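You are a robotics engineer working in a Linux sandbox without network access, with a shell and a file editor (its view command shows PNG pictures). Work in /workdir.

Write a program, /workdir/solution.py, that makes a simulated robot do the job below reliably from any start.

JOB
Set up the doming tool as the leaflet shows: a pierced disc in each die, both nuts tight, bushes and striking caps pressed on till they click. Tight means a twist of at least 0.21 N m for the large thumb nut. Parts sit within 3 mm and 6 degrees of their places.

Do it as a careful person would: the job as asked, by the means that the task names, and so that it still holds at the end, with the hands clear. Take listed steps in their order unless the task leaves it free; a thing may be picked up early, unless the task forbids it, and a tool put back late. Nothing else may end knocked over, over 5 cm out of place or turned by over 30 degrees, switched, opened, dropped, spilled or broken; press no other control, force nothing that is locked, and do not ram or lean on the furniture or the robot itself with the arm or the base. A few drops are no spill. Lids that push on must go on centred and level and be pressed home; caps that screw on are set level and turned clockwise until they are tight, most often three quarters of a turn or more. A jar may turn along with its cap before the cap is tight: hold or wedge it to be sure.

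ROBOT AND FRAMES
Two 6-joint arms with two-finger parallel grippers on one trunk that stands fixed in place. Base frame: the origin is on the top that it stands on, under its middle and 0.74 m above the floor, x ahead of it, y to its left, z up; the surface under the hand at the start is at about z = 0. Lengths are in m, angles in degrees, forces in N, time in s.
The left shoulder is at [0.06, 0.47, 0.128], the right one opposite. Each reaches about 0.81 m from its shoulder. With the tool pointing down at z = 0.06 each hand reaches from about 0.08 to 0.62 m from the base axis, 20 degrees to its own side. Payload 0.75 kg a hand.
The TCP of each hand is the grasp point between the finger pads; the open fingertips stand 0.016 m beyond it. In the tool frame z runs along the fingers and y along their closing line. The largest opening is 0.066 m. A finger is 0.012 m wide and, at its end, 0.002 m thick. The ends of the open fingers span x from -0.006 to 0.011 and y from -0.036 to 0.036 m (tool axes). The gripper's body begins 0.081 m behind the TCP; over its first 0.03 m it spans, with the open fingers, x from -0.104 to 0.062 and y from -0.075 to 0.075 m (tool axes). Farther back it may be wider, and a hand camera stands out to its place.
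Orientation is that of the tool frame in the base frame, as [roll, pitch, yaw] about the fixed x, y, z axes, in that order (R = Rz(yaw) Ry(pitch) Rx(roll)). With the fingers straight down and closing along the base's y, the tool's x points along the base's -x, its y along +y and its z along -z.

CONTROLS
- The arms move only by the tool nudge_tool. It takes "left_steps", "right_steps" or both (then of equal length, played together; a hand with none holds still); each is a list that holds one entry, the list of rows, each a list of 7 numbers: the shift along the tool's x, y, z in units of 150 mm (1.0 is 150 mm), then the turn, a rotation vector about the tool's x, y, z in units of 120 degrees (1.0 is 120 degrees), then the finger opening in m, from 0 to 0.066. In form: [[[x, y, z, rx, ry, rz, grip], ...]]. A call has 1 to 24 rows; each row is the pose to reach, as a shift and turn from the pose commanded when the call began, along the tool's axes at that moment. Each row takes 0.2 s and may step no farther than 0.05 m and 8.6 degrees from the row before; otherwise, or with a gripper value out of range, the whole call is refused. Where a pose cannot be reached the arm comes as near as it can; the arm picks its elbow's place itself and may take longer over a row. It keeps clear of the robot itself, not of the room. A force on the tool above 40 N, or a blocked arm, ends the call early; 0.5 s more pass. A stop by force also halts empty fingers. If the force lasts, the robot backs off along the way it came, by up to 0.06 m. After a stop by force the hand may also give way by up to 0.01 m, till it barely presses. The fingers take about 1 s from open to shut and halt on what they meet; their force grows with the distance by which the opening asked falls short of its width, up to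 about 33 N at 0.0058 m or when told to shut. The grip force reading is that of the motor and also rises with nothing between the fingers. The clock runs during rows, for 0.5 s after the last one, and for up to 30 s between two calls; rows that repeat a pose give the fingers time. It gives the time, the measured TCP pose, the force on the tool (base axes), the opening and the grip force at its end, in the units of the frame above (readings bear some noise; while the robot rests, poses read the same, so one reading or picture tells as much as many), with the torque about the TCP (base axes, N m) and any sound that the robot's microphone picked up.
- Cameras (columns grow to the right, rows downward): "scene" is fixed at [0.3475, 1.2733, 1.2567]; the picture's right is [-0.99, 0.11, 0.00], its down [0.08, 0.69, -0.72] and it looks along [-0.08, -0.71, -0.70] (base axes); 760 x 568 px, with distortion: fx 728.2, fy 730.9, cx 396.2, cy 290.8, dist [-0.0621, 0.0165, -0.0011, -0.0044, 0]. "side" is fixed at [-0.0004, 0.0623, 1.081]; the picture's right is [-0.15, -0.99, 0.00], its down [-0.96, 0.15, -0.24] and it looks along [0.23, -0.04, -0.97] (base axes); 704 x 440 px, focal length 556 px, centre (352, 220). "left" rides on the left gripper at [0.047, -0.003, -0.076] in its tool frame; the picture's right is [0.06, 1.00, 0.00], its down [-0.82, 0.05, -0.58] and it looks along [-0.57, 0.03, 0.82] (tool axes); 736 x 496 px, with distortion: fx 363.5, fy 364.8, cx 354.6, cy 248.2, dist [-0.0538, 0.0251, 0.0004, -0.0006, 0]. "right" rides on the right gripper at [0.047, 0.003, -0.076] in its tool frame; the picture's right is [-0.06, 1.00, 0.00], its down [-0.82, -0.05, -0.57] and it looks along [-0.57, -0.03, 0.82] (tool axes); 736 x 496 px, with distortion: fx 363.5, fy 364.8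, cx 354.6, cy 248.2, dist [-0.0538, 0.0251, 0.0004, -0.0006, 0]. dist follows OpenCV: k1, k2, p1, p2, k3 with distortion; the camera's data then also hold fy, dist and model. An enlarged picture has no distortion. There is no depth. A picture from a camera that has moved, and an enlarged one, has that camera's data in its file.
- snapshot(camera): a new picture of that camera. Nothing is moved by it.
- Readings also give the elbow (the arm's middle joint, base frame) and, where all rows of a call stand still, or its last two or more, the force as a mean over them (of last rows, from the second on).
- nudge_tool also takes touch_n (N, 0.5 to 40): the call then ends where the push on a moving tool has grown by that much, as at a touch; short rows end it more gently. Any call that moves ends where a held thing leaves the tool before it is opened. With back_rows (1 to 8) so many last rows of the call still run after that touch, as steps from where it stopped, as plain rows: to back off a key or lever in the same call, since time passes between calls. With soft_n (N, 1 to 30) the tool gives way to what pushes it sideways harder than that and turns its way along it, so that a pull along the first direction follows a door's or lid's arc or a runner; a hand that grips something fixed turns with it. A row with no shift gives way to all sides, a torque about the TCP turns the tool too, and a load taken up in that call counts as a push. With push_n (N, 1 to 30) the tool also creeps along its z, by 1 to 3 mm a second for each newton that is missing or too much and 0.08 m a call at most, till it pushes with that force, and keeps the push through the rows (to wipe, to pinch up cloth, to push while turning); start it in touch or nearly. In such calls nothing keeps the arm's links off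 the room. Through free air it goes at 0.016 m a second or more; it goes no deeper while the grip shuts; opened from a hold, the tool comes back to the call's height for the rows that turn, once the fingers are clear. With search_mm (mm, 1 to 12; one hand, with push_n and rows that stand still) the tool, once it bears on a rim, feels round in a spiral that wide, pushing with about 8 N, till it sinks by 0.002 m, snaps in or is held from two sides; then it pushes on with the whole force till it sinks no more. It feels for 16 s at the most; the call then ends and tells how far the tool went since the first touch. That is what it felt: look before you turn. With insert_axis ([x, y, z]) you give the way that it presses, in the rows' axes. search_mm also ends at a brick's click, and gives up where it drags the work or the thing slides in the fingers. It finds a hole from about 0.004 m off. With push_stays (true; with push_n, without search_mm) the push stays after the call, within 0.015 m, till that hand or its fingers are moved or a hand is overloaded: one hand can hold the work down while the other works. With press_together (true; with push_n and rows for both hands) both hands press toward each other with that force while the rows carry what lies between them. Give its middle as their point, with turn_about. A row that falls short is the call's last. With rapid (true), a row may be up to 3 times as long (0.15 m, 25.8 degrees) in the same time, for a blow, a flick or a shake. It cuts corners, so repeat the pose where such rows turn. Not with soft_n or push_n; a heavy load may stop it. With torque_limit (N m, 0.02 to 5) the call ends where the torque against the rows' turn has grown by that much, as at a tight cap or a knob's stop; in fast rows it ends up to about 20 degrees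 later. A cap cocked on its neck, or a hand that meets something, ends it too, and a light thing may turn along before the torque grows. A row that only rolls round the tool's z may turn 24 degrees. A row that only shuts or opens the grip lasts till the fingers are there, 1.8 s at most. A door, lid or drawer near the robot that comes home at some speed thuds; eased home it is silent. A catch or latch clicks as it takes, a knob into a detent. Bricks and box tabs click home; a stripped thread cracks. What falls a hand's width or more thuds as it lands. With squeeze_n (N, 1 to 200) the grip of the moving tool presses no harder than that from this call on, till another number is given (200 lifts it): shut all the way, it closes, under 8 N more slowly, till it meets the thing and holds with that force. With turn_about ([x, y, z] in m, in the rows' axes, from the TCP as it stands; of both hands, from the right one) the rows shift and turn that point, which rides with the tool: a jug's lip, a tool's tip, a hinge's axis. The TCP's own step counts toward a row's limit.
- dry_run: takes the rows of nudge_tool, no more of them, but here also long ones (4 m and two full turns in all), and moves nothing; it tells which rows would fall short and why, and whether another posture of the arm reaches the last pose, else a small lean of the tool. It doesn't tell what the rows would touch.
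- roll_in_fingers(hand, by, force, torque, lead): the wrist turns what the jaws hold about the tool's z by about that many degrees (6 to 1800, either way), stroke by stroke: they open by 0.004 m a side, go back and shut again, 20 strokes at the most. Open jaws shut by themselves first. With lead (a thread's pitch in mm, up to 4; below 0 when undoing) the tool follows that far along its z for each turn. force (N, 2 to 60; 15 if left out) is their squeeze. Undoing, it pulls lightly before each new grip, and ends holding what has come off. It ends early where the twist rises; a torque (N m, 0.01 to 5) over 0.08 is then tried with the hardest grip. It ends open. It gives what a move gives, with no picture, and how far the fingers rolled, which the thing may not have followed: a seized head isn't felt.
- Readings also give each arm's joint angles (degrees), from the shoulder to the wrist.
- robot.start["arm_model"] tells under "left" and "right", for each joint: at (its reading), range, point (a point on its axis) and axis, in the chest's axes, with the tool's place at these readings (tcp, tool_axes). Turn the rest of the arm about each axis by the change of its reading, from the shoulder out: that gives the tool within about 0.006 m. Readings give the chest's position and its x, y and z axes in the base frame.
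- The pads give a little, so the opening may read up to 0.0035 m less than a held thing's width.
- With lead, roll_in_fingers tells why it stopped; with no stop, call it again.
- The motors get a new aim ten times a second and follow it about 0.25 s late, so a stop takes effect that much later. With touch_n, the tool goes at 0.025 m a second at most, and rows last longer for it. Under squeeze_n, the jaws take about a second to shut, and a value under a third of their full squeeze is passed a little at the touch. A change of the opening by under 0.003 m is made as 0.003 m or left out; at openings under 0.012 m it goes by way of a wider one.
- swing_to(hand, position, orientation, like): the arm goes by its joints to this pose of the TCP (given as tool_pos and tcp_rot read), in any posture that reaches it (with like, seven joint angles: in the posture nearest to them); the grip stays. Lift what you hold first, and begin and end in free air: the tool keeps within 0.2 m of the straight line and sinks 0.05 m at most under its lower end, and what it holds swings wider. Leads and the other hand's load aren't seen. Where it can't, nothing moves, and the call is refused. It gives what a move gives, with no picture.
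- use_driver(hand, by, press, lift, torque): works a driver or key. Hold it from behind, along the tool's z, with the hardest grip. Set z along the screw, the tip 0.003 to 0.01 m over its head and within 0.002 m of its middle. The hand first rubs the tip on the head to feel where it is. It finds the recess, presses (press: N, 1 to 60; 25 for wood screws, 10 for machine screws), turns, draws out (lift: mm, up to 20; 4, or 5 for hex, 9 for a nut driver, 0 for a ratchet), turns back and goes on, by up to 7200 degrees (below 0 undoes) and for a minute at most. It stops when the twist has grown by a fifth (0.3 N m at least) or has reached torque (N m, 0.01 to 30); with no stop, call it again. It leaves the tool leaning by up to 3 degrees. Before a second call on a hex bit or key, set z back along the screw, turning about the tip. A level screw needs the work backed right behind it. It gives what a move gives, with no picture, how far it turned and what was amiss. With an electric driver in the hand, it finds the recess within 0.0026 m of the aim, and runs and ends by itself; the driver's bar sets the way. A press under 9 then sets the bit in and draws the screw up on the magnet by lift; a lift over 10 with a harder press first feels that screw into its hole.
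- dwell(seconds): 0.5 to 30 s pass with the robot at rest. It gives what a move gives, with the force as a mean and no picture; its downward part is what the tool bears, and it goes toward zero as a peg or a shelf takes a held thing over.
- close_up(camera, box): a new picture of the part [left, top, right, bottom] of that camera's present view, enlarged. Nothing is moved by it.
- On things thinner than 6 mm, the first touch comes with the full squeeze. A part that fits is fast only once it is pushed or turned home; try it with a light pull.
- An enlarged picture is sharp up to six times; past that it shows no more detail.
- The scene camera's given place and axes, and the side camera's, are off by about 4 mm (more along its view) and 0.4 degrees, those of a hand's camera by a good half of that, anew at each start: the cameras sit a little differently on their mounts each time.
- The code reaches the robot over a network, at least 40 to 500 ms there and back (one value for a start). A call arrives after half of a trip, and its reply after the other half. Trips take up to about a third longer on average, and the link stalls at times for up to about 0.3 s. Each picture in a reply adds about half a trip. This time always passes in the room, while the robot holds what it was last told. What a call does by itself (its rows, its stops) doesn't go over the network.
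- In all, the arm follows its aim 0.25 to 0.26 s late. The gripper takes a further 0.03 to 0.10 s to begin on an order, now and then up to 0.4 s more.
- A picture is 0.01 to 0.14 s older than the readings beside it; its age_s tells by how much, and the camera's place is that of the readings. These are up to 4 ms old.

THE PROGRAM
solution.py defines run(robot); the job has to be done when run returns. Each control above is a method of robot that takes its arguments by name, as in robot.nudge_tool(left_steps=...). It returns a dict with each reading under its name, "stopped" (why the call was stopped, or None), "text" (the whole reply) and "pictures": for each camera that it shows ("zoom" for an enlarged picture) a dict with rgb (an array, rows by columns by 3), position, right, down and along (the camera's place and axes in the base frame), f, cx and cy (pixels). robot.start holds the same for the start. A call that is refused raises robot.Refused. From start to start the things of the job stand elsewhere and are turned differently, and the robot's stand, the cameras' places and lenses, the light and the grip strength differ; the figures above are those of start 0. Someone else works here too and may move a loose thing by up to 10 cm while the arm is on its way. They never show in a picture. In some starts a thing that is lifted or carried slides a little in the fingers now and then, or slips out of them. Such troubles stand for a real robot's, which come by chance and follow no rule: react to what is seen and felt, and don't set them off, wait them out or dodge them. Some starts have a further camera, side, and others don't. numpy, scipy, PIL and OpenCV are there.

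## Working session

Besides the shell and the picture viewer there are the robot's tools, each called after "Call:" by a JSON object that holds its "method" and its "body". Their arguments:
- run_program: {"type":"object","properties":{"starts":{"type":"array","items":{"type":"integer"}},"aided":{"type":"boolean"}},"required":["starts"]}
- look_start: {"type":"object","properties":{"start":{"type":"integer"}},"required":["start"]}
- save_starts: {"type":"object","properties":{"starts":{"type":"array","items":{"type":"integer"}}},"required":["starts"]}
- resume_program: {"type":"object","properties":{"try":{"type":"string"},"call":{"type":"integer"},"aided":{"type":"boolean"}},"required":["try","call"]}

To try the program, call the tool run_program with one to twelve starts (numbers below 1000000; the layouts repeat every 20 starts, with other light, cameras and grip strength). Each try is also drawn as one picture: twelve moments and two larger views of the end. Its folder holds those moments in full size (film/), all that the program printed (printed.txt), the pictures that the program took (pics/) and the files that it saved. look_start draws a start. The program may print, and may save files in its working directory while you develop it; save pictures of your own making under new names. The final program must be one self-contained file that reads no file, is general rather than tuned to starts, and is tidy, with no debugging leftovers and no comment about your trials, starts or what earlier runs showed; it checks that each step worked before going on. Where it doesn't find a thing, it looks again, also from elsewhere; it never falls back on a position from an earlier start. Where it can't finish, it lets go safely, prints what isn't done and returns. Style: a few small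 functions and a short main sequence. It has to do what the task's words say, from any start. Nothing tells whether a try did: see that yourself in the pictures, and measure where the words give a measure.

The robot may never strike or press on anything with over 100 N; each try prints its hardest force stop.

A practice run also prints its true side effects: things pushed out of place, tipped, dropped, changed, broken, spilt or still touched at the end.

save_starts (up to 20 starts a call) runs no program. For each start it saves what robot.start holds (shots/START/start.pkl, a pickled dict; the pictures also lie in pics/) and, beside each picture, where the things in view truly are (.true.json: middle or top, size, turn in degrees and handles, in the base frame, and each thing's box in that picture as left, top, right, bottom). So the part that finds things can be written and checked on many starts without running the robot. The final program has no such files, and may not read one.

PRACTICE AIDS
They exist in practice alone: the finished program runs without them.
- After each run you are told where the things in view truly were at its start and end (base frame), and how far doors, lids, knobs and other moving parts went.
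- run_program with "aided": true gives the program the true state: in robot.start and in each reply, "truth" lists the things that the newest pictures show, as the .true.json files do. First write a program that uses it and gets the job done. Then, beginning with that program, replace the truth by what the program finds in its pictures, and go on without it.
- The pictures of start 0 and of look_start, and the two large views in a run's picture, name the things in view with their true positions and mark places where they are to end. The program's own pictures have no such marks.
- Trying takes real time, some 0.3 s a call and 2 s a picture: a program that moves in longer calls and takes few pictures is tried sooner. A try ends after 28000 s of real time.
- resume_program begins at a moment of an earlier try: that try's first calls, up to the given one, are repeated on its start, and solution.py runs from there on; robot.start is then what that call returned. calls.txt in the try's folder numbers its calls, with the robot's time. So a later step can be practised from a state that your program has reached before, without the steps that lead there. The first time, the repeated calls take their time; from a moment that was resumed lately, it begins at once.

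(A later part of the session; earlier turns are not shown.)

```bash
cd /workdir && cat src/40_vision.py src/50_calibrate.py
```

```text
# ---------------------------------------------------------------- pictures

class Picture:
    """A picture of a hand camera, as log brightness and two log colour ratios."""

    def __init__(self, arm, data):
        self.arm, self.opening = arm, arm.opening
        self.joints = arm.inverse(camera_pose(data) @ inv(arm.given_mount))
        self.focal = np.float32([data["f"], data.get("fy", data["f"])])
        self.centre = np.float32([data["cx"], data["cy"]]) - 0.5
        self.lens = data.get("dist", np.zeros(5))
        red, green, blue = cv2.split(np.log(cv2.GaussianBlur(data["rgb"].astype(np.float32), (0, 0), 0.8) + 6))
        self.image = cv2.merge([(red + green + blue) / 3, 2.5 * (red - green), 2 * (blue - green)])
        self.place_camera()
        self.mask_fingers()

    def place_camera(self):
        self.camera = self.arm.forward(self.joints + self.arm.offset) @ self.arm.mount

    @cached_property
    def edge_tensor(self):
        """For each pixel, the strength and direction of the edge there."""
        smooth = cv2.GaussianBlur(self.image, (0, 0), 1.2)
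        gx, gy = cv2.Sobel(smooth, -1, 1, 0) / 8, cv2.Sobel(smooth, -1, 0, 1) / 8
        xx, xy, yy = (cv2.transform(product, np.ones((1, 3))) for product in (gx * gx, gx * gy, gy * gy))
        return cv2.merge([xx, xy, yy]) * (self.clear / (xx + yy + 0.035 ** 2))[..., None]

    def mask_fingers(self):
        self.clear = np.zeros(self.image.shape[:2], np.uint8)
        self.clear[1:-1, 1:-1] = 1
        for finger in (half for shadow in FINGER_SHADOWS for half in both_fingers(shadow, self.opening)):
            corners = apply(inv(self.arm.mount), finger * MM)
            pixels = corners[:, :2] / corners[:, 2:] * self.focal + self.centre
            cv2.fillConvexPoly(self.clear, cv2.convexHull(pixels.astype(np.int32)), 0)
        self.clear = cv2.erode(self.clear, np.ones((7, 7)))

    def unmasked(self):
        """This picture for what lies between the fingers, and so can't be hidden by them."""
        picture = copy(self)
        picture.clear = np.pad(np.ones_like(self.clear[4:-4, 4:-4]), 4)
        vars(picture).pop("edge_tensor", None)
        return picture

    def without(self, things):
        """The mask of the pixels that show neither the fingers nor these things."""
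        clear = self.clear.copy()
        for frame, length, width, height, radius in (body for thing in things for body in thing.solid):
            ring = round_edge(0, radius + MM, 0, (0, 0))[0]
            rim = ring + np.sign(ring) * [length, width, 0]
            corners = apply(inv(self.camera) @ frame, np.vstack([rim - height * Z, rim + height * Z]))
            if corners[:, 2].min() > 0:
                cv2.fillConvexPoly(clear, cv2.convexHull(self.pixels(corners).astype(np.int32)), 0)
        return clear

    def pixels(self, points):
        """Where points in the camera's frame appear; far outside for those that it can't see."""
        depth = np.maximum(points[..., 2], 1e-3)
        a, b = np.clip(points[..., 0] / depth, -1.5, 1.5), np.clip(points[..., 1] / depth, -1.5, 1.5)
        k1, k2, p1, p2, _ = map(float, self.lens)
        square = a * a + b * b
        gain = 1 + square * (k1 + k2 * square) + 2 * (p1 * b + p2 * a)
        return np.stack([a * gain + p2 * square, b * gain + p1 * square], -1) * self.focal + self.centre

    def in_view(self, points, others=()):
        """Which of these world points the picture shows, past the fingers and these other things."""
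        seen = sample(self.clear, self.pixels(apply(inv(self.camera), points))) > 0
        seen[seen] = ~hidden(self.camera[:3, 3], points[seen], others)
        return seen

    def nearness(self, point):
        """How well the picture shows the surroundings of this point."""
        return self.in_view(point + box_of_shifts(20, 10)).mean() / norm(point - self.camera[:3, 3])

    def outline(self, shape, frame, others=()):
        """The edge points, with their directions, that a shape at this pose shows; in the shape's frame."""
        points, tangents = shape.outline(apply(inv(frame), self.camera[:3, 3]))
        seen = self.in_view(apply(frame, points), others)
        return points[seen], tangents[seen]

    def find_edges(self, points, tangents, reach, image=None):
        """Near each point (camera frame), the likeliest edge across its tangent: pixel, normal and strength."""
        pixels = self.pixels(points)
        along = unit(self.pixels(points + 1e-4 * tangents) - pixels)
        normal = along[:, ::-1] * [-1, 1]
        steps = np.arange(-1.5 * reach - 1, 1.5 * reach + 1.1, 0.5)
        line = pixels[:, None] + steps[:, None] * normal[:, None]
        profile = sum(sample(self.image if image is None else image, line + side * along[:, None])
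                      for side in (-1.5, 0, 1.5)) / 3
        slope = norm(np.atleast_3d(profile[:, 2:] - profile[:, :-2]), axis=-1)
        before, at, after = slope[:, :-2], slope[:, 1:-1], slope[:, 2:]
        strength = (at / (at + 0.06)) ** 2 * (at >= after) * (at > before)
        strength *= sample(self.clear, line[:, 2:-2])
        best = np.arange(len(points)), (strength * np.exp(-0.5 * (steps[2:-2] / reach) ** 2)).argmax(1)
        fine = np.clip((before - after)[best] / np.minimum((before - 2 * at + after)[best], -1e-9), -1, 1)
        return pixels + (steps[2:-2][best[1]] + fine / 4)[:, None] * normal, normal, strength[best]

    def edge_score(self, points, tangents, shifts):
        """How many of the points (camera frame) lie on a matching edge, for each shift of them all."""
        a, b = unit(self.pixels(points + 1e-4 * tangents) - self.pixels(points)).T
        weights = np.c_[b * b - a * a / 2, -3 * a * b, a * a - b * b / 2].astype(np.float32)
        values = sample(self.edge_tensor, self.pixels(np.float32(shifts)[:, None] + np.float32(points)))
        return values.reshape(len(shifts), -1) @ weights.ravel()


def sample(image, pixels):
    flat = pixels.astype(np.float32).reshape(len(pixels), -1, 2)
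    values = cv2.remap(image, flat, None, cv2.INTER_LINEAR) if flat.size else np.zeros(0, image.dtype)
    return values.reshape(pixels.shape[:-1] + image.shape[2:])


def refine(sights, frames, size, reaches, images=None):
    """Fit unknowns x (in units of their expected spread) to the edges in pictures.

    sights: (picture, points, tangents); frames(x): for each sight the pose of its points in the camera's frame.
    Returns x and, for each sight, how well each point lies on an edge."""
    x = np.zeros(size)
    start = frames(x)
    rates = np.array([[np.r_[b[:3, 3] - a[:3, 3], turn_vector(b[:3, :3] @ a[:3, :3].T)] / 0.01
                       for a, b in zip(start, frames(0.01 * e))] for e in np.eye(size)]).transpose(1, 2, 0)
    for reach in reaches:
        found = [picture.find_edges(apply(frame, points), tangents @ frame[:3, :3].T, reach, images and images[picture])
                 for (picture, points, tangents), frame in zip(sights, frames(x))]
        for _ in range(2):
            matrix, gradient, fits = np.eye(size), x.copy(), []
            for (picture, points, _), (edge, normal, strength), frame, rate in zip(sights, found, frames(x), rates):
                seen = apply(frame, points)
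                error = ((picture.pixels(seen) - edge) * normal).sum(1)
                pull = np.c_[normal, -(normal * seen[:, :2]).sum(1) / seen[:, 2]] * picture.focal[0] / seen[:, 2:]
                rows = np.c_[pull, np.cross(seen - frame[:3, 3], pull)] @ rate
                weight = strength / (1 + (error / (0.4 * reach)) ** 2) ** 2 / max(1, 0.4 * reach) ** 2
                matrix += rows.T @ (weight[:, None] * rows)
                gradient += rows.T @ (weight * error)
                fits.append(np.minimum(strength / 0.2, 1) * np.exp(-(error / 1.1) ** 4))
            x = x - np.linalg.solve(matrix, gradient)
    return x, fits


def scan(pictures, shape, frame, shifts, others=()):
    """The share of the shape's outline that lies on edges, for each of these world shifts of its pose."""
    total, count = np.zeros(len(shifts)), 20
    for picture in pictures:
        points, tangents = picture.outline(shape, frame, others)
        if len(points):
            view, thin = inv(picture.camera), slice(None, None, 1 + len(points) // 90)
            seen = view @ frame
            total += picture.edge_score(apply(seen, points[thin]), tangents[thin] @ seen[:3, :3].T,
                                        shifts @ view[:3, :3].T)
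            count += len(points[thin])
    return total / count - 0.002 * norm(shifts, axis=1) / MM


def fit(pictures, shape, frame, spread, others=(), reaches=(3, 2, 1.5)):
    """The shape's pose fitted to the pictures' edges, and the share of its outline that then lies on one.

    spread: 6 x n, the twists about the shape's middle by which the pose may be off."""
    sights = [(picture, *picture.outline(shape, frame, others)) for picture in pictures]
    sights = [sight for sight in sights if len(sight[1]) > 5]
    if not sights:
        return frame, 0.0
    views, centred = [inv(sight[0].camera) for sight in sights], frame @ pose(position=shape.middle)

    def placed(x):
        return nudged(centred, spread @ x) @ pose(position=-shape.middle)

    x, fits = refine(sights, lambda x: [view @ placed(x) for view in views], spread.shape[1], reaches)
    fits = np.concatenate(fits)
    return placed(x), fits.sum() / (len(fits) + 15)


def spread(shift, rise, lean, spin=0):
    """Expected errors of a pose: sideways and upward in mm, leaning and spinning in degrees."""
    return np.diag([shift * MM, shift * MM, rise * MM, lean * DEG, lean * DEG, spin * DEG])


def box_of_shifts(reach, step, rises=(0,)):
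    side = np.arange(-reach, reach + step / 2, step)
    return np.stack(np.meshgrid(side, side, rises), -1).reshape(-1, 3) * MM
# ---------------------------------------------------------------- calibration

# Ranges of log brightness, log(R/G) and log(B/G), each relative to the table's.
COLOURS = {
    "left board": [(-0.7, 2), (0.18, 0.5), (-0.42, -0.04)],
    "bolster": [(-1.3, 0.5), (-0.02, 0.18), (0.07, 0.4)],
    "plate": [(-1.3, 2), (-0.2, 0.04), (0.12, 0.5)],
    "die": [(-0.6, 2), (0.03, 0.2), (0.02, 0.22)],
    "disc": [(-0.6, 2), (0.05, 0.28), (-0.1, 0.2)],
    "sleeve": [(-3, 2), (0.74, 3), (-0.4, 0.3)],
    "nut": [(-1.2, 2), (0.03, 0.5), (-1.3, -0.3)],
    "bush": [(-1.5, 2), (0.42, 0.85), (-0.8, -0.24)],
    "cap": [(-1.2, 2), (0.03, 0.46), (-3, -0.42)],
}
COLOURS["right board"] = COLOURS["left board"]
COLOURS["washer"] = COLOURS["punch"] = COLOURS["die"]
FINGERTIP = np.array([4, 0, 16]) * MM
MOUNT_SPREAD = np.repeat([4 * MM, 0.25 * DEG], 3)
OFFSET_SPREAD = np.array([0.3, 1, 1, 4, 3, 4]) * DEG
FLAT_SPREAD = np.array([20 * MM, 20 * MM, 0.2 * MM, 0.05 * DEG, 0.05 * DEG, 8 * DEG])


def likeness(picture, colours, name):
    """How well pixel values of this picture fit a named colour, from 0 to 1."""
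    values = (colours - picture.arm.table_colour) / np.float32([1, 2.5, 2])
    low, high = np.float32(COLOURS[name]).T
    inside = np.minimum(values - low, high - values) / np.float32([0.2, 0.05, 0.05])
    return np.clip(inside.min(-1) + 0.5, 0, 1)


def table_grid(x_range, y_range, z, step):
    return np.stack(np.meshgrid(np.arange(*x_range, step), np.arange(*y_range, step), z, indexing="ij"), -1).squeeze()


def learn_table_colour(arm, pictures):
    """The table is the greenest large thing in view; all colours are judged against it."""
    grid, colours = table_grid((0.1, 0.44), (-0.6, 0.6), 0, 0.005), []
    for picture in pictures:
        pixels = picture.pixels(apply(inv(picture.camera), grid))
        colours.append(sample(picture.image, pixels)[sample(picture.clear, pixels) > 0])
    colours = np.vstack(colours)
    arm.table_colour = np.median(colours[abs(colours[:, 1] - np.percentile(colours[:, 1], 22)) < 0.1], axis=0)


def mosaic(pictures, points, name, hidden=()):
    """The share of the pictures that show this colour at these points, and how many pictures show them at all."""
    total = count = 0
    for picture in pictures:
        pixels = picture.pixels(apply(inv(picture.camera), points))
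        clear = sample(picture.without(hidden), pixels)
        total = total + clear * likeness(picture, sample(picture.image, pixels), name)
        count = count + clear
    return total / np.maximum(count, 1), count


def find_slab(pictures, kind, y_range, headings, z=0.0):
    """Roughly where a large oblong thing lies, by its colour."""
    step, (length, width, height) = 0.004, SHAPES[kind].block[1] * [2, 2, 1]
    grid = table_grid((0.04, 0.56), (y_range[0] - 0.16, y_range[1] + 0.16), z + height, step)
    share, count = mosaic(pictures, grid, kind)
    evidence = ((share - 0.4) * (count > 0)).astype(np.float32)
    a, b = np.mgrid[-38:39, -38:39] * step
    best = []
    for heading in headings:
        along, across = a * np.cos(heading) + b * np.sin(heading), b * np.cos(heading) - a * np.sin(heading)
        beyond = np.maximum(abs(along) - length / 2, abs(across) - width / 2)
        score = cv2.filter2D(evidence, -1, np.float32(2 * (beyond < 0) - 1 * (beyond < 0.016)))[30:-30, 40:-40]
        spot = np.unravel_index(score.argmax(), score.shape)
        best.append((score[spot], heading, *grid[30:-30, 40:-40][spot][:2]))
    _, heading, x, y = max(best)
    return Thing(kind, pose(turn(heading * Z), [x, y, z]))


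def calibrate_mount(arm, pictures):
    """Find where the hand camera truly sits, from the outline of its open fingers."""
    picture, opening = pictures[0], np.mean([each.opening for each in pictures])
    lines = [line for finger in both_fingers(FINGER_EDGE, opening) for line in zip(finger, finger[1:])]
    points, tangents, _ = Shape(lines=lines).edges
    blend = np.log(sum(np.exp(each.image[..., 0]) for each in pictures))
    dark = cv2.GaussianBlur(np.float32(blend < np.median(blend[picture.clear > 0]) - 0.55), (0, 0), 2)
    picture.clear[:] = 1
    for image, reaches in (dark, (40, 24, 12, 6)), (blend, (3, 2, 1.5)):
        x, _ = refine([(picture, points, tangents)], lambda x: [inv(nudged(arm.mount, x * MOUNT_SPREAD))],
                      6, reaches, {picture: image})
        arm.mount = nudged(arm.mount, x * MOUNT_SPREAD)
    for each in pictures:
        each.place_camera()
        each.mask_fingers()


def calibrate_joints(pictures, landmarks, reaches, images=None):
    """Fit the joint offsets, the cameras' turn about the fingertips and the landmarks to all pictures at once."""
    arms = list(dict.fromkeys(picture.arm for picture in pictures))
    before = [(arm.offset, arm.mount) for arm in arms], [thing.frame for thing in landmarks]
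    sights = [(picture, *picture.outline(thing.shape, thing.frame, set(landmarks) - {thing}), thing)
              for picture in pictures for thing in landmarks]
    sights = [sight for sight in sights if len(sight[1]) > 15]

    def place(x):
        for arm, (offset, mount), change in zip(arms, before[0], x[:9 * len(arms)].reshape(-1, 9)):
            arm.offset = offset + change[:6] * OFFSET_SPREAD
            arm.mount = pose(turn(change[6:] * 0.1 * DEG), FINGERTIP) @ shifted(mount, -FINGERTIP)
        for thing, frame, change in zip(landmarks, before[1], x[9 * len(arms):].reshape(-1, 6)):
            thing.frame = nudged(frame, change * FLAT_SPREAD)
        for picture in pictures:
            picture.place_camera()
        return [inv(sight[0].camera) @ sight[3].frame for sight in sights]

    x, fits = refine([sight[:3] for sight in sights], place, 9 * len(arms) + 6 * len(landmarks), reaches, images)
    place(x)
    return np.concatenate(fits).mean()


def calibrate_arm(arm, pictures):
    """Calibrate one arm on the parts board before it and on the bolster, and return these two."""
    learn_table_colour(arm, pictures)
    calibrate_mount(arm, pictures)
    board = find_slab(pictures, arm.side + " board", np.sort(arm.sign * np.array([0.08, 0.48])),
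                      np.arange(-12, 13, 3) * DEG)
    woods = {}
    for picture in pictures:
        wood = cv2.morphologyEx(likeness(picture, picture.image, board.kind), cv2.MORPH_CLOSE, np.ones((31, 31)))
        woods[picture] = cv2.GaussianBlur(cv2.morphologyEx(wood, cv2.MORPH_OPEN, np.ones((9, 9))), (0, 0), 2)
    for reaches in (40, 30), (20, 12, 8):
        calibrate_joints(pictures, [board], reaches, woods)
    calibrate_joints(pictures, [board], (6, 4, 3))
    beside = board.frame[1, 3] - arm.sign * 0.275
    bolster = find_slab(pictures, "bolster", (beside - 0.09, beside + 0.09), np.arange(0, 180, 4) * DEG)
    for reaches in (10, 6), (4, 3):
        calibrate_joints(pictures, [board, bolster], reaches)
    return board, bolster


def join_arms(arms, landmarks, pictures):
    """Swing each arm, with what it has found, about its shoulder till both agree on the bolster's place."""
    (_, left), (_, right) = landmarks
    levers = [np.cross(Z, bolster.middle - arm.shoulder)[:2] for arm, (_, bolster) in zip(arms, landmarks)]
    swings = np.linalg.solve(np.array(levers).T * [1, -1], (right.middle - left.middle)[:2])
    for arm, things, swing in zip(arms, landmarks, swings):
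        arm.offset = arm.offset + swing * np.eye(6)[0]
        for thing in things:
            thing.frame = pose(turn(swing * Z), arm.shoulder) @ shifted(thing.frame, -arm.shoulder)
    for picture in pictures:
        picture.place_camera()
```

```bash
cd /workdir && cat src/60_find.py src/70_bench.py
```

```text
# ---------------------------------------------------------------- finding parts

REVERSIBLE = "sleeve", "nut", "washer", "disc", "plate"
FLAT = "disc", "washer"
SURE = 1.15
LOOKALIKES = ("bolster", "die", "punch", "disc", "washer"), ("cap", "nut"), ("sleeve",), ("bush",)
GOOD_LOOK = {"die": 0.48, "punch": 0.48, "disc": 0.45, "washer": 0.55}


def with_axis(shape, axis, middle):
    """The pose of a turned part with this axis and middle."""
    tip = np.arccos(np.clip(axis[2], -1, 1)) * unit(np.cross(Z, axis) + 1e-9 * X)
    return pose(turn(tip), middle) @ pose(position=-shape.middle)


def colour_match(pictures, thing, others):
    """The share of the part's body that shows the part's colour in the pictures."""
    points, total, count = apply(thing.frame, thing.shape.flesh), 0, 3
    for picture in pictures:
        seen = points[picture.in_view(points, others)]
        pixels = picture.pixels(apply(inv(picture.camera), seen))
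        total += likeness(picture, sample(picture.image, pixels), thing.kind).sum() if len(seen) else 0
        count += len(seen)
    return total / count


def piercing(pictures, disc, others):
    """How thickly the pictures show edges on the face of a disc."""
    points, values = apply(disc.frame, box_of_shifts(12, 2)), [np.zeros(20)]
    for picture in pictures:
        seen = points[picture.in_view(points, others)]
        if len(seen):
            values.append(sample(picture.edge_tensor, picture.pixels(apply(inv(picture.camera), seen)))[:, ::2].sum(1))
    return np.concatenate(values).mean()


def colour_spots(pictures, kind, others, area):
    """Places where the pictures agree on a lump of this part's colour that no other thing explains, best first."""
    shape, step = SHAPES[kind], 0.004
    grid = table_grid(*area, np.arange(0.003, 0.02 + max(shape.height, shape.radius), 0.006), step)
    alike = [other for other in others if any(other.kind in family and kind in family for family in LOOKALIKES)]
    share, count = mosaic(pictures, grid.reshape(len(grid), -1, 3), kind, alike)
    share = (share * np.minimum(count / 2.5, 1)).reshape(grid.shape[:3])
    width = shape.radius / step
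    lump = gaussian_filter(share, (0.6 * width, 0.6 * width, 0.6), mode="nearest")
    lump -= 0.8 * gaussian_filter(share, (1.6 * width, 1.6 * width, 0.6), mode="nearest")
    peaks = (lump == maximum_filter(lump, (int(1.5 * width) | 1,) * 2 + (30,))) & (lump > 0.06)
    return grid[peaks][np.argsort(-lump[peaks])]


def best_pose(pictures, kind, frames, shifts, others, tries=1, doubt=None):
    """Of these poses, each shifted about, the one that fits the pictures best.

    The part's `score` is above 1 where edges and colour surely bear it out; `evidence` weighs it against rivals."""
    shape, scored, parts = SHAPES[kind], [], []
    doubt = spread(3, 2, 0.5 if kind in FLAT else 5) if doubt is None else doubt
    for frame in frames:
        scores = scan(pictures, shape, frame, shifts, others)
        scored.append((scores.max(), shifted(frame, shifts[scores.argmax()])))
    for _, frame in sorted(scored, key=lambda pair: -pair[0])[:tries]:
        for reaches in (4, 3), (2, 1.5):
            frame, sharp = fit(pictures, shape, frame, doubt, others, reaches)
        part = Thing(kind, frame)
        part.edges = (sharp + scan(pictures, shape, frame, ORIGIN[None], others)[0]) / 2 / GOOD_LOOK.get(kind, 0.6)
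        part.score = part.edges * min(1, 0.3 + colour_match(pictures, part, others) / 0.6)
        if kind == "disc":
            part.score *= min(1, piercing(pictures, part, others) / 0.5)
        part.evidence = (part.score - 0.6) * sum(len(p.outline(shape, frame, others)[0]) for p in pictures)
        parts.append(part)
    return best(parts)


def close_pose(pictures, kind, frames, shifts, others, doubt, tries=1):
    """The best pose of a part that is expected here and seen from near by. Glare may have spoilt its colour."""
    part = best_pose(pictures, kind, frames, shifts, others, tries, doubt)
    part.score = max(part.score, 0.75 * part.edges)
    if kind == "disc":
        match_lattice(pictures[0], part, others, doubt)
    return part


def fine_detail(image):
    return np.float32(image) - cv2.GaussianBlur(np.float32(image), (0, 0), 2)


def match_lattice(picture, disc, others, doubt):
    """Pin a disc down by its bars, as its thin rim is easily mistaken for an edge of the die."""
    spins, matches = turn(np.arange(0, 360, 4)[:, None] * DEG * Z), []
    drawings = [fine_detail(cv2.polylines(np.zeros((77, 77), np.uint8), np.int32(32 * (BARS @ spin[:2, :2].T + 19)),
                                          False, 255, 1, cv2.LINE_AA, 4)) for spin in spins]
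    for side, lean in product(disc.either_way_up, (-5 * DEG, 0, 5 * DEG)):
        side = nudged(side, np.r_[ORIGIN, lean * picture.camera[:3, 0]])
        pixels = picture.pixels(apply(inv(picture.camera) @ side, box_of_shifts(25, 0.5, [0.45]))).reshape(101, 101, 2)
        face = np.tanh(fine_detail(sample(picture.image, pixels)) / 0.05) * sample(picture.clear, pixels)[..., None]
        for spin, drawing in zip(spins, drawings):
            match = norm([cv2.matchTemplate(face[..., band], drawing, cv2.TM_CCORR_NORMED) for band in (0, 2)], axis=0)
            y, x = np.unravel_index(match.argmax(), match.shape)
            matches.append((match.max() * (1 - abs(lean)), side @ pose(spin, np.array([x - 12, y - 12, 0]) * MM / 2)))
    score, frame = max(matches, key=lambda pair: pair[0])
    doubt = np.c_[doubt, np.r_[ORIGIN, 2 * DEG * frame[:3, 2]]]
    frame, _ = fit([picture], LATTICE, frame, doubt, others, (2, 2, 2, 1.5))
    disc.score, disc.frame = score / 0.4, in_line(disc, frame[:3, 2], apply(frame, disc.shape.middle))


def best(parts):
    return max(parts, key=lambda part: part.evidence)


def outdoes(rival, part):
    """Whether a rival pose fits clearly better. Thin parts seldom lean, and their outline tells little of it."""
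    return rival.evidence > part.evidence + abs(part.evidence) * (0.4 if part.kind in FLAT else 0.05)


def tipped(shape, axis, middle, tilts):
    """Poses about this middle with the axis tipped to all sides by these angles, some 20 degrees apart."""
    base = with_axis(shape, axis, middle)[:3, :3]
    return [with_axis(shape, base @ turn(around * Z) @ turn(tilt * DEG * Y) @ Z, middle) for tilt in tilts
            for around in np.linspace(0, 2 * np.pi, round(1 + 18 * np.sin(tilt * DEG)), endpoint=False)]


def polish(pictures, part, others):
    """The part's pose, after trying whether it truly leans otherwise or lies the other way round."""
    for _ in range(3):
        axis, shifts = part.frame[:3, 2], box_of_shifts(4, 2, (-2.5, 0, 2.5, 5))
        rivals = [best_pose(pictures, part.kind, tipped(part.shape, axis, part.middle, (12, 24)), shifts, others, 3)]
        if part.kind not in REVERSIBLE:
            flipped = tipped(part.shape, -axis, part.middle, (0,))
            rivals.append(best_pose(pictures, part.kind, flipped, box_of_shifts(10, 2), others))
        if not outdoes(best(rivals), part):
            break
        part = best(rivals)
    return part


def floors(spot, kind, others):
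    """The heights at which a part near this spot may stand."""
    tops = {0.0}
    for thing in others:
        if thing.shape.block is not None or thing.kind == kind + " stand":
            top = thing.frame[2, 3] + thing.solid[0][3] * 2
            if distance(np.r_[spot[:2], top], thing.solid[:1]) < 0.02:
                tops.add(round(top, 3))
    return sorted(tops)


def perches(pictures, kind, others):
    """The likeliest poses, by edges alone, of a part that has fallen on the bolster or on the plate."""
    scored, shifts, bodies = [], box_of_shifts(10, 2), [body for thing in others for body in thing.solid]
    for slab in (thing for thing in others if thing.kind in ("bolster", "plate")):
        length, width, height = slab.shape.block[1]
        tiles = table_grid((0.01 - length, length), (0.01 - width, width), height, 0.02).reshape(-1, 3)
        for spot in apply(slab.frame, tiles):
            scores = scan(nearest(pictures, spot), SHAPES[kind], pose(position=spot), shifts, others)
            scores *= distance(spot + shifts + 5 * MM * Z, bodies) > MM
            scored.append((scores.max(), *spot + shifts[scores.argmax()]))
    return [pose(position=spot) for _, *spot in sorted(scored)[-4:]]


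def nearest(pictures, spot):
    return sorted(pictures, key=lambda picture: -picture.nearness(spot))[:4]


def find_parts(pictures, kind, wanted, others, area):
    """Parts of this kind that are not among the others, best first: upright ones, then fallen ones if need be."""
    def sure():
        return apart([part for part in parts if part.score > SURE])

    spots, parts = colour_spots(pictures, kind, others, area)[:wanted + 5], []
    for spot in spots:
        frames = [pose(position=[*spot[:2], z]) for z in floors(spot, kind, others)]
        part = best_pose(nearest(pictures, spot), kind, frames, box_of_shifts(12, 2), others)
        parts.append(polish(nearest(pictures, spot), part, others) if part.score > 0.9 else part)
    for index, spot in enumerate(spots):
        if len(sure()) < wanted and not any(distance(spot, part.solid) < 5 * MM for part in sure()):
            near, floor = nearest(pictures, spot), max(z for z in floors(spot, kind, others) if z < spot[2])
            frames = tipped(SHAPES[kind], Z, spot, (22, 45, 68, 90, 115, 150, 180)[:4 if kind in REVERSIBLE else 7])
            frames = [shifted(frame, (floor - Thing(kind, frame).lowest) * Z) for frame in frames]
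            lying = best_pose(near, kind, frames, box_of_shifts(12, 3, (-4, 0, 4, 8)), others, 5)
            lying = polish(near, lying, others) if lying.score > 0.65 else lying
            parts[index] = lying if outdoes(lying, parts[index]) else parts[index]
    for frame in perches(pictures, kind, others) if len(sure()) < wanted else ():
        parts.append(best_pose(nearest(pictures, frame[:3, 3]), kind, [frame], box_of_shifts(4, 2), others))
    return apart([part for part in parts if part.score > 0.85])


def find_plate(pictures, y_range):
    """The guide plate, on its rails, on the table or aslant between them; none if it isn't there."""
    plates = []
    for height, doubt in (0.021, spread(4, 2, 1, 3)), (0.008, spread(5, 8, 6, 3)):
        plate = find_slab(pictures, "plate", y_range, np.arange(0, 180, 4) * DEG, height)
        for reaches in (12, 8), (8, 5), (3, 2):
            plate.frame, plate.score = fit(pictures, plate.shape, plate.frame, doubt, reaches=reaches)
        plates += [plate] * int(plate.score > 0.4)
    return apart(plates)


def apart(parts):
    """These parts, best first, without those that overlap a better one."""
    kept = []
    for part in sorted(parts, key=lambda part: -part.score):
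        if all(distance(apply(part.frame, part.shape.flesh), other.solid).min() > 0 for other in kept):
            kept.append(part)
    return kept


def in_line(part, line, middle):
    """The part's pose, moved to this middle and tipped a little so that its axis runs along this line."""
    axis = part.frame[:3, 2]
    return pose(turn(np.cross(axis, np.sign(axis @ line) * line)), middle) @ shifted(part.frame, -part.middle)


def levelled(part):
    """The part's pose, set quite upright if it is nearly so: then it stands on something flat."""
    return in_line(part, Z, part.middle) if tilt(part.frame) < 4 * DEG else part.frame
# ---------------------------------------------------------------- the bench

# Places from which a hand looks at a strip of the table: x, y from the strip's middle, z, heading and pitch.
VIEWS = [(0.20, 0, 0.23, 0, -10), (0.31, 0.11, 0.23, -90, -8), (0.38, 0, 0.24, -165, -10),
         (0.29, -0.14, 0.21, -88, -5), (0.21, -0.17, 0.21, 5, -10), (0.32, -0.13, 0.22, 75, -8)]
FIXTURES = {
    "left board": [("disc stand", 5, 0), ("disc stand", 5, 75), ("washer stand", -60, -30), ("washer stand", -60, 85),
                   ("sleeve peg", 5, -78), ("sleeve peg", -55, -78), ("nut peg", -102, -50), ("nut peg", -102, 45)],
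    "right board": [("holder", 88, 0), ("holder", 88, 85)],
}
PARTS = {"plate": 1, "sleeve": 2, "bush": 2, "cap": 2, "nut": 2, "die": 2, "punch": 2, "disc": 2, "washer": 2}


class Bench:
    """The arms and all that is known of the things before them."""

    def __init__(self, robot):
        self.arms = [Arm(robot, "left"), Arm(robot, "right")]
        self.fixed, self.loose, self.assembly, self.tried = [], [], [], []
        self.held = self.grasp = None

    def things(self, *leave_out):
        return [thing for thing in self.assembly + self.fixed + self.loose if thing not in leave_out]

    def missing(self, kind):
        return PARTS[kind] - sum(thing.kind == kind for thing in self.things() + [self.held] * bool(self.held))

    def hand_is_full(self):
        width = GRIPS[self.held.kind][0] * MM if self.held else np.inf
        return self.arm.opening > 0.7 * width and "left the tool" not in self.arm.stopped

    def place(self, x, height):
        """The pose of a seat, given in mm on the bolster."""
        return self.assembly[0].frame @ pose(position=np.array([x, 0, height]) * MM)

    @property
    def far_edge(self):
        return self.fixed[0].frame[0, 3] + 0.125

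    @property
    def surroundings(self):
        """Bodies to keep out of: the leaflet, what stands behind it, the camera's column and the arms' bases."""
        slope = pose(turn(29 * DEG * Y), [self.far_edge + 0.01, 0, 0]) @ pose(position=0.5 * X)
        return [(slope, 0.5, 1, 0.5, 0), (pose(position=[self.far_edge + 0.575, 0, 0]), 0.5, 1, 1, 0),
                (pose(position=[0, -0.03, 0]), 0.01, 0.08, 1, 0.05),
                *[(pose(position=arm.shoulder * [1, 1, 0]), 0, 0, 0.09, 0.117) for arm in self.arms]]

    def obstacles(self, place, *leave_out):
        """The bodies that a hand at this place could meet."""
        near = [thing for thing in self.things(*leave_out) if norm(thing.middle - place) < 0.18 + thing.shape.extent]
        return [body for thing in near for body in thing.solid] + self.surroundings

    def use(self, arm):
        """Give the room over the table to this arm, and park the other."""
        if arm is not self.arm:
            self.park()
            self.arm = arm

    def park(self):
        self.travel(pose(hand_axes(0), [0.28, 0.56 * self.arm.sign, 0.22]))

    def travel(self, goal):
        """Carry the hand, and what it holds, over all that stands on the way to this pose."""
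        arm, start = self.arm, self.arm.tool
        way = np.linspace(start[:2, 3], goal[:2, 3], 12)
        tops = [apply(body[0], body[3] * Z)[2] + (body[4] if abs(body[0][2, 2]) < 0.9 else 0)
                for thing in self.things() for body in thing.solid
                if norm(way - body[0][:2, 3], axis=1).min() < 0.15 + body[1]]
        points = hand_points(arm.opening)[0]
        if self.held:
            points = np.vstack([points, apply(inv(self.grasp), self.held.shape.edges[0])])
        ends = [shifted(end, max(0, max(tops + [0.04]) + 0.02 - apply(end, points)[:, 2].min()) * Z)
                for end in (start, goal)]
        inward = [shifted(end, min(0, self.far_edge - 0.08 - end[0, 3]) * X) if self.fixed else end for end in ends]
        arm.move(*[within_reach(arm, stop) for stop in (ends[0], *inward, ends[1])])
        arm.move(goal, step=0.015)

    def look_round(self, middle):
        """Pictures from all sides of the strip of the table about this y."""
        arm, pictures = self.arm, []
        for x, y, z, heading, pitch in VIEWS:
            view = pose(hand_axes(heading * DEG * arm.sign, pitch * DEG), [x, middle + y * arm.sign, z])
            (arm.move if pictures else self.travel)(within_reach(arm, view))
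            pictures.append(arm.look())
            if self.held:
                pictures[-1].clear = pictures[-1].without([Thing(self.held.kind, arm.tool @ inv(self.grasp))])
        return pictures

    def survey(self):
        """Look at both boards and the bolster, calibrate the arms on them, and find the parts."""
        found, pictures = {}, []
        for arm in self.arms[::-1]:
            self.use(arm)
            arm.move(pose(hand_axes(0), [0.3, 0.275 * arm.sign - 0.045, 0.27]))
            own = [arm.look()]
            learn_table_colour(arm, own)
            board = find_slab(own, arm.side + " board", np.sort(arm.sign * np.array([0.1, 0.46])), [0])
            own += self.look_round(board.frame[1, 3])
            found[arm] = calibrate_arm(arm, own)
            pictures += own
        (left, bolster), (right, _) = landmarks = [found[arm] for arm in self.arms]
        join_arms(self.arms, landmarks, pictures)
        calibrate_joints(pictures, [left, right, bolster], (4, 3, 2))
        self.assembly = [bolster]
        self.fixed = [left, right] + [Thing(kind, board.frame @ pose(position=np.array([x, y, 9]) * MM))
                                      for board in (left, right) for kind, x, y in FIXTURES[board.kind]]
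        self.search(pictures)

    def look_again(self, y):
        """New pictures of the strip of the table about this y, with the assembly found in them anew."""
        if not self.held:
            self.use(self.arms[int(y < (self.fixed[0].frame[1, 3] + self.fixed[1].frame[1, 3]) / 2)])
            self.arm.grip = WIDE_OPEN
        pictures = self.look_round(y)
        if abs(self.assembly[0].frame[1, 3] - y) < 0.15 and not self.see_assembly(pictures):
            plated = any(thing.kind == "plate" for thing in self.assembly)
            slab = find_slab(pictures, "plate" if plated else "bolster", (y - 0.2, y + 0.2),
                             np.arange(0, 180, 3) * DEG, 0.06 * plated).frame
            half_turn = pose(turn(np.pi * Z * (slab[:3, 0] @ self.assembly[0].frame[:3, 0] < 0)), -0.06 * plated * Z)
            if not self.see_assembly(pictures, slab @ half_turn) and self.held:
                raise Setback("the bolster isn't where it was")
        return pictures

    def see_assembly(self, pictures, guess=None, behind=()):
        """Move the known assembly to where the pictures show it, behind these things. False if they don't."""
        group, frame = Group([thing for thing in self.assembly if thing.kind != "disc"]), self.assembly[0].frame
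        others = self.loose + [self.held] * bool(self.held) + list(behind)
        seen, shifts = frame if guess is None else guess, box_of_shifts(6, 1)
        seen = shifted(seen, shifts[scan(pictures, group, seen, shifts, others).argmax()])
        if guess is not None:
            seen, _ = fit(pictures, group, seen, spread(5, 0.3, 0.02, 3), others, (10, 6, 4))
        for reaches in (4, 3), (2, 1.5):
            seen, share = fit(pictures, group, seen, spread(1, 0.3, 0.02, 0.2), others, reaches)
        note("assembly", self.arm, self.assembly[0], seen, share)
        if share > 0.42:
            for thing in self.assembly:
                thing.frame = seen @ inv(frame) @ thing.frame
        return share > 0.42

    def forget_moved(self, pictures):
        """Forget the loose parts that these pictures should show and don't."""
        for part in list(self.loose):
            near = [picture for picture in pictures if picture.nearness(part.middle) > 2.5]
            seen = best_pose(near, part.kind, [part.frame], box_of_shifts(4, 2), self.things(part))
            if len(near) > 1 and seen.score < 0.6:
                self.loose.remove(part)

    def search(self, pictures):
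        """Add the missing parts that the pictures show."""
        left, right = self.fixed[:2]
        area = (0.07, self.far_edge + 0.025), (right.frame[1, 3] - 0.28, left.frame[1, 3] + 0.26)
        for kind in filter(self.missing, PARTS):
            if kind == "plate":
                found = find_plate(pictures, area[1])
            else:
                found = find_parts(pictures, kind, self.missing(kind), self.things(), area)
            taken = [body for part in self.loose for body in part.solid]
            self.loose += [part for part in found if distance(part.middle, taken) > 3 * MM
                           and distance(part.middle, self.surroundings) > 0.7 * part.shape.radius][:self.missing(kind)]
        note("found", self.arm, None)


def within_reach(arm, tool):
    """This pose, drawn toward the shoulder or pushed from it as far as the arm needs."""
    inward = unit((arm.shoulder - tool[:3, 3]) * [1, 1, 0])
    options = [shifted(tool, step * inward) for step in sorted(np.arange(-20, 61) * 0.004, key=abs)]
    return next((option for option in options if arm.margin(option) > -2 * DEG), tool)
```

```bash
cd /workdir && cat src/75_plan.py src/80_handle.py
```

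```text
# ---------------------------------------------------------------- choosing grasps

# Width, height of the grip above the part's foot, and how far the fingertips reach past it, in mm.
GRIPS = {"die": (55.8, 19, 9), "disc": (40.9, 0.5, 2.5), "sleeve": (23.4, 27, 8), "plate": (57.7, 5, 7),
         "washer": (23.4, 2, 7), "nut": (29.4, 9, 7), "bush": (52.8, 16.5, 4), "punch": (36.1, 48, 8),
         "cap": (38, 8.5, 5)}
FINGER_LEVELS = [(16, -1.1, 8.8), (10, -3, 11), (2, -6, 13.5), (-8, -10, 16), (-20, -15, 18), (-32, -20, 20),
                 (-45, -25, 23), (-58, -31, 32)]
DETOUR = 2.5
STANDOFF = pose(position=-0.045 * Z)
Leg = namedtuple("Leg", "cost arm part frame tool goal", defaults=(np.inf, None, None, None, None, None))


def hand_points(opening):
    """Points on the hand in the tool's frame, and the room that each of them needs."""
    finger = np.array([(x, y, z) for z, low, high in FINGER_LEVELS for x in np.linspace(low, high, 3)
                       for y in (0, min(26, 2.4 + 0.42 * (16 - z)))])
    boxes = [((-25, 0, 25), np.linspace(-77, 77, 7), (-81, -110)), ((43, 62), (-10, 10), (-81, -102)),
             ((-110, -85, -60), (-30, 0, 30), (-100, -145)), ((-30, 30), (-30, 30), (-140, -170, -200))]
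    body = [np.stack(np.meshgrid(*box), -1).reshape(-1, 3) for box in boxes]
    points = np.vstack([*both_fingers(finger, opening), *body]) * MM
    return points, np.interp(points[:, 2], [-0.08, 0.016], [0.008, 0])


def open_for(kind):
    return min(WIDE_OPEN, (GRIPS[kind][0] + 14) * MM)


def lies_flat(bench, part):
    """Whether a thin part lies on something so broad that the fingertips can't reach under its rim."""
    below = part.middle + round_edge(0, part.shape.radius + MM, -part.shape.height / 2 - 2 * MM, (0, 0))[0]
    covered = np.minimum(distance(below, bench.obstacles(part.middle, part)), below[:, 2]) < MM
    return part.kind in FLAT + ("plate",) and covered.mean() > 0.7


def grasps(bench, part, frame):
    """Poses of the tool in the part's frame, for each pitch that may serve as the part lies."""
    _, height, depth = GRIPS[part.kind]
    lean = np.arccos(np.clip(frame[2, 2], -1, 1)) / DEG
    pitches = [pitch for pitch in range(-140, 141, 10) if abs(abs(pitch) - lean) <= (40 if lean < 20 else 56)]
    pad = np.array([4, 0, 16 - (height - 1.5 if lies_flat(bench, part) else depth)]) * MM
    return [pose(hand_axes(0, pitch * DEG), height * MM * Z) @ pose(position=-pad) for pitch in pitches]


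def best_stance(bench, arm, part, frame, grasp, rise):
    """The cost and the tool's pose of the best way to hold the part at this pose, with `rise` of room above it."""
    spins = np.arange(0, 360, 180 if part.kind == "plate" else 15) * DEG
    options = []
    for tool in (frame @ pose(spin) @ grasp for spin in turn(spins[:, None] * Z)):
        if tool[2, 2] < -np.cos(58 * DEG) and abs(tool[2, 1]) < 0.45 and arm.margin(tool) > 0:
            stops = tool, tool @ STANDOFF, shifted(tool, rise * Z)
            margin = min(map(arm.margin, stops))
            cost = ((tilt(tool) / (30 * DEG)) ** 2 + 8 * tool[2, 1] ** 2 + 1.5 * max(0, 1 - margin / (18 * DEG)) ** 2
                    + 0.3 * (arm.inverse(tool)[5] / np.pi) ** 2
                    + 1.5 * sum(norm((tool - tried) * [1, 1, 1, 25]) < 0.7 for tried in bench.tried))
            options += [(cost, stops)] * int(margin > 0)
    points, room = hand_points(open_for(part.kind))
    bodies, chosen = bench.obstacles(frame[:3, 3], part), (np.inf, None)
    for cost, stops in sorted(options, key=lambda option: option[0]):
        if cost < chosen[0]:
            cloud = np.array([apply(stop, points) for stop in stops])
            gap = np.minimum(distance(cloud, bodies), cloud[..., 2] + MM) - room
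            cost += 2 * np.clip(1 - gap[:, room > MM].min() / (8 * MM), 0, 1) ** 2 + 4 * max(0, -gap.min() / MM)
            if cost < chosen[0] and gap.min() > -3 * MM:
                chosen = cost, stops[0]
    return chosen


def ways_to_pick(bench, part):
    ways, frames = [], [part.frame]
    if part.kind in REVERSIBLE:
        frames = [frame for frame in part.either_way_up if frame[2, 2] > -0.6]
    for arm, frame in product(bench.arms, frames):
        for grasp in grasps(bench, part, frame):
            cost, tool = best_stance(bench, arm, part, frame, grasp, 0.03)
            ways += [Leg(cost, arm, part, frame, tool)] * (tool is not None)
    return sorted(ways, key=lambda way: way.cost)


def best_leg(bench, ways, goal, rise):
    """Of these ways to pick a part, the best one for setting it down at the goal."""
    chosen = Leg()
    for way in ways:
        if way.cost < chosen.cost:
            cost = way.cost + best_stance(bench, way.arm, way.part, goal, inv(way.frame) @ way.tool, rise)[0]
            chosen = way._replace(cost=cost, goal=goal) if cost < chosen.cost else chosen
    return chosen


def resting_places(bench, part, lying):
    """Poses in which the part can be left on clear table, those first that both arms reach best."""
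    spots = table_grid((0.12, bench.far_edge - 0.04), (-0.4, 0.4), 0.006, 0.02).reshape(-1, 3)
    room = distance(spots, [body for thing in bench.things(part) for body in thing.solid] + bench.surroundings)
    room -= part.shape.extent
    cost = np.max([norm(spots - arm.shoulder, axis=1) for arm in bench.arms], 0) - 2 * np.minimum(room, 0.035)
    chosen, frames = [], []
    for spot in spots[room > 0.005][np.argsort(cost[room > 0.005])] * [1, 1, 0]:
        if len(chosen) < 5 and all(norm(spot - other) > 0.04 for other in chosen):
            chosen.append(spot)
            frames += [pose(position=spot)] * (part.kind != "punch")
            frames += [with_axis(part.shape, unit((arm.shoulder - spot) * [1, 1, 0]), spot + part.shape.radius * Z)
                       for arm in bench.arms if lying]
    return frames


def plan(bench, part, seat, rise):
    """The next leg of the part's way to its seat: straight there, or to a place where it can be gripped anew."""
    ways, frame = ways_to_pick(bench, part), part.frame
    chosen = best_leg(bench, ways, seat, rise)
    for goal in resting_places(bench, part, frame[2, 2] < 0.7 and part.kind not in FLAT):
        if ways and chosen.cost > DETOUR + ways[0].cost:
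            leg = best_leg(bench, ways, goal, 0.03)
            if leg.cost + DETOUR < chosen.cost:
                part.frame = goal
                onward = min(best_leg(bench, ways_to_pick(bench, part), seat, rise).cost, 30 - 10 * goal[2, 2])
                part.frame = frame
                chosen = min(chosen, leg._replace(cost=leg.cost + DETOUR + onward), key=lambda each: each.cost)
    return chosen
# ---------------------------------------------------------------- handling

SQUEEZE = {"disc": 4, "washer": 10}
WEIGHT = {"die": 4, "punch": 4, "plate": 1.5}
PAD = np.array([4, 0, 10]) * MM
# For each try at a seat: how far aside to aim, in mm along and across the fingers' line, and the force to give up at.
TRIES = [(0, 0, 6.5), (0, 0, 6.5), (1.3, 0, 8), (-1.3, 0, 8), (0, 1.3, 8), (0, -1.3, 8), (2.5, 0, 10), (-2.5, 0, 10),
         (0, 0, 14)]


def follow(bench, picture, part):
    """Correct the pose of a part that ought to be at or near its known place."""
    seen = close_pose([picture], part.kind, [part.frame], box_of_shifts(7, 1), bench.things(part), spread(2, 1, 1.5, 2))
    note("check", bench.arm, part, seen.frame, seen.score)
    if seen.score < 0.75:
        raise Setback("it isn't where it should be")
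    part.frame = levelled(seen)


def pick(bench, leg):
    """Grip the part as planned, after a close look, and lift it."""
    arm, part, grasp = leg.arm, leg.part, inv(leg.frame) @ leg.tool
    bench.use(arm)
    bench.tried.append(leg.tool)
    arm.grip, part.frame = open_for(part.kind), leg.frame
    bench.travel(leg.tool @ STANDOFF)
    bench.loose.remove(part)
    follow(bench, arm.look(), part)
    tool = part.frame @ grasp
    arm.move(tool @ pose(position=-0.02 * Z), shifted(tool, 0.007 * Z), step=0.012)
    arm.settle(tool[:3, 3], tolerance=1.2 * MM)
    if norm(np.maximum((arm.tool - tool)[:3, 3], [-1, -1, 0])) > 5 * MM:
        raise Setback("something is in the fingers' way")
    grasp, width = inv(part.frame) @ arm.tool, GRIPS[part.kind][0] * MM
    if lies_flat(bench, part):
        arm.bear_down(3)
        arm.set_grip(width - 2.5 * MM)
    arm.set_grip(0, SQUEEZE.get(part.kind, 200))
    note("grip", arm, part)
    if not -5 * MM < arm.opening - width < 2 * MM:
        raise Setback("the fingers missed it")
    bench.held, bench.grasp = part, shifted(grasp, grasp[:3, 1] * (grasp[:3, 1] @ -grasp[:3, 3]))
    bench.tried, arm.load = [], WEIGHT.get(part.kind, 0)
    arm.move(shifted(arm.tool, 0.03 * Z), step=0.01)


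def see_in_hand(bench, picture):
    """Correct the known grasp from the picture, allowing for a part that has slid or swung in the fingers."""
    part, tool, picture = bench.held, bench.arm.tool, picture.unmasked()
    if not bench.hand_is_full():
        raise Setback("it has slipped out")
    rivals = []
    for swings, slides, doubt in (([0], [0], (1, 0.3, 0.4, 0.3, 0.8, 0.3)),
                                  (range(-24, 25, 4), range(-4, 11), (1.5, 0.5, 1.5, 1, 3, 1))):
        frames = [tool @ pose(turn(swing * DEG * Y), PAD) @ shifted(inv(bench.grasp), -PAD) for swing in swings]
        shifts = np.array([(x, 0, z) for x in range(-6, 7) for z in slides]) * MM @ tool[:3, :3].T
        doubt = np.kron(np.eye(2), tool[:3, :3]) * doubt * np.repeat([MM, DEG], 3)
        rivals.append(close_pose([picture], part.kind, frames, shifts, (), doubt, 3))
    swing = norm(np.cross(*(rival.frame[:3, 2] for rival in rivals)))
    seen = rivals[int(rivals[1].score > 1.15 * rivals[0].score + 0.05 + 0.5 * swing)]
    note("hand", bench.arm, part, seen.frame, rivals)
    part.frame, bench.grasp = seen.frame, inv(seen.frame) @ tool


def raised(bench, goal):
    """The goal of the held part, raised as far as the fingertips need to clear what is under them."""
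    tips = apply(goal @ bench.grasp, np.vstack(both_fingers(FINGER_EDGE[1:3], bench.arm.opening)) * MM)
    points = tips + np.arange(-0.5, 10, 0.5)[:, None, None] * MM * Z
    gaps = np.minimum(distance(points, [body for thing in bench.assembly for body in thing.solid]), points[..., 2])
    return shifted(goal, (gaps.min(1) < 0).sum() * 0.5 * MM * Z * (goal[2, 2] > 0.9))


def stance(bench, goal, rise):
    """The best pose of the tool for holding its part at the goal."""
    _, tool = best_stance(bench, bench.arm, bench.held, goal, bench.grasp, rise)
    if tool is None:
        raise Setback("it can't be set down as it is held")
    return tool


def aligned(bench, goal, tool):
    """The tool's pose that holds its part at the goal, turned as nearly like this pose as may be."""
    across = goal[:3, :3].T @ tool[:3, 1]
    spin = np.arctan2(across[1], across[0]) - np.arctan2(bench.grasp[1, 1], bench.grasp[0, 1])
    if bench.held.kind == "plate":
        spin = np.pi * round(spin / np.pi)
    return goal @ pose(turn(spin * Z)) @ bench.grasp


def line_up(bench, find_goal, entry):
    """Hold the part just over its goal, and correct by sight till two looks agree. Returns the goal."""
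    arm, tool = bench.arm, stance(bench, raised(bench, find_goal(None)), entry + 0.01)
    bench.travel(shifted(tool, (entry + 0.016) * Z))
    for looks in range(5):
        picture, before = arm.look(), tool
        see_in_hand(bench, picture)
        goal = raised(bench, find_goal(picture))
        tool = aligned(bench, goal, tool)
        change = norm((tool - before)[:3, 3]) + 0.04 * norm((tool - before)[:3, 2])
        if looks and change < 2 * MM:
            break
        if change > 8 * MM:
            tool = stance(bench, goal, entry + 0.01)
            bench.travel(shifted(tool, (entry + 0.016) * Z))
        else:
            arm.move(shifted(tool, (entry + 0.008) * Z), step=0.006)
    return goal


def lower(bench, place, entry, force=6.5):
    """Let the held part down, gently where it enters. Returns how far above its place it comes to a stop."""
    arm, foot = bench.arm, inv(bench.grasp)[:3, 3]
    arm.settle(place + (entry + 0.003) * Z, foot)
    height, stalls = (apply(arm.tool, foot) - place)[2], 0
    while height > (2 if stalls else 0.5) * MM and not (stalls > 2 or stalls and arm.force[2] + arm.load > force):
        note("lower", arm, None, place, foot)
        step = (4 + 3 * stalls) * MM if height > entry - 4 * MM or stalls else 14 * MM
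        arm.creep(place + max(height - step, -(1 + 3 * stalls) * MM) * Z, foot, free=False)
        before, height = height, (apply(arm.tool, foot) - place)[2]
        stalls = stalls + 1 if before - height < MM else 0
    note("lowered", arm, None, place, foot)
    return height


def release(bench):
    """Take the load off the hand, open it and draw it back."""
    arm, tool = bench.arm, bench.arm.tool
    bench.held, arm.load = None, 0
    arm.move(tool, free=False)
    arm.set_grip(arm.opening + 0.012)
    arm.move(within_reach(arm, tool @ STANDOFF), step=0.015)


def set_down(bench, goal):
    """Leave the held part on the table at this pose, and see where it comes to rest."""
    part = bench.held
    lower(bench, line_up(bench, lambda picture: goal, 0)[:3, 3], 0)
    release(bench)
    part.frame = goal
    follow(bench, bench.arm.look(), part)
    bench.loose.append(part)


def insert(bench, step, x):
    """Bring the held part down into its seat, with a new look and a slightly other aim if it stays on the rim."""
    def find_goal(picture):
        if picture and not bench.see_assembly([picture]):
            bench.look_again(bench.assembly[0].frame[1, 3])
        return bench.place(x, step.release)

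    entry = (step.entry - step.release) * MM
    for along, across, force in TRIES:
        place, line = line_up(bench, find_goal, entry)[:3, 3], bench.arm.tool[:3, 1]
        if lower(bench, place + (along * np.cross(line, Z) + across * line) * MM, entry, force) < step.leeway * MM:
            return
    raise Setback("it doesn't go in")


def check_seat(bench, pictures, step, x):
    """Add a part to the assembly if these close pictures show it in its seat."""
    bench.see_assembly(pictures, behind=[Thing(step.kind, bench.place(x, step.seat))])
    frames = [bench.place(x, step.seat - share * step.travel) for share in np.linspace(0, 1, 1 + int(step.travel))]
    seen = close_pose(pictures, step.kind, frames, box_of_shifts(3, 1), bench.things(), spread(1, 1, 1.5, 1))
    frame = min(frames, key=lambda frame: norm((seen.frame - frame)[:3, 3]))
    off = (seen.frame - frame)[:3, 3]
    note("seat", bench.arm, Thing(step.kind, frames[0]), seen.frame, seen.score)
    if seen.score > 0.75 and norm(off[:2]) < 1.8 * MM and abs(off[2]) < 2.5 * MM and tilt(seen.frame) < 5 * DEG:
        bench.assembly.append(Thing(step.kind, frame))
        return bench.assembly[-1]


def find_askew(bench, pictures, step, x):
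    """A part that these close pictures show caught at or over its seat, if any."""
    seat, middle = bench.place(x, step.seat), pose(position=SHAPES[step.kind].middle)
    frames = [nudged(seat @ middle, np.r_[ORIGIN, lean * DEG / MM]) @ inv(middle) for lean in box_of_shifts(24, 12)]
    shifts = box_of_shifts(9, 3, np.arange(0, step.entry - step.seat + 3, 3))
    seen = close_pose(pictures, step.kind, frames, shifts, bench.things(), spread(3, 3, 5, 2), 5)
    note("seat", bench.arm, Thing(step.kind, seat), seen.frame, seen.score)
    return seen if seen.score > 0.85 else None
```

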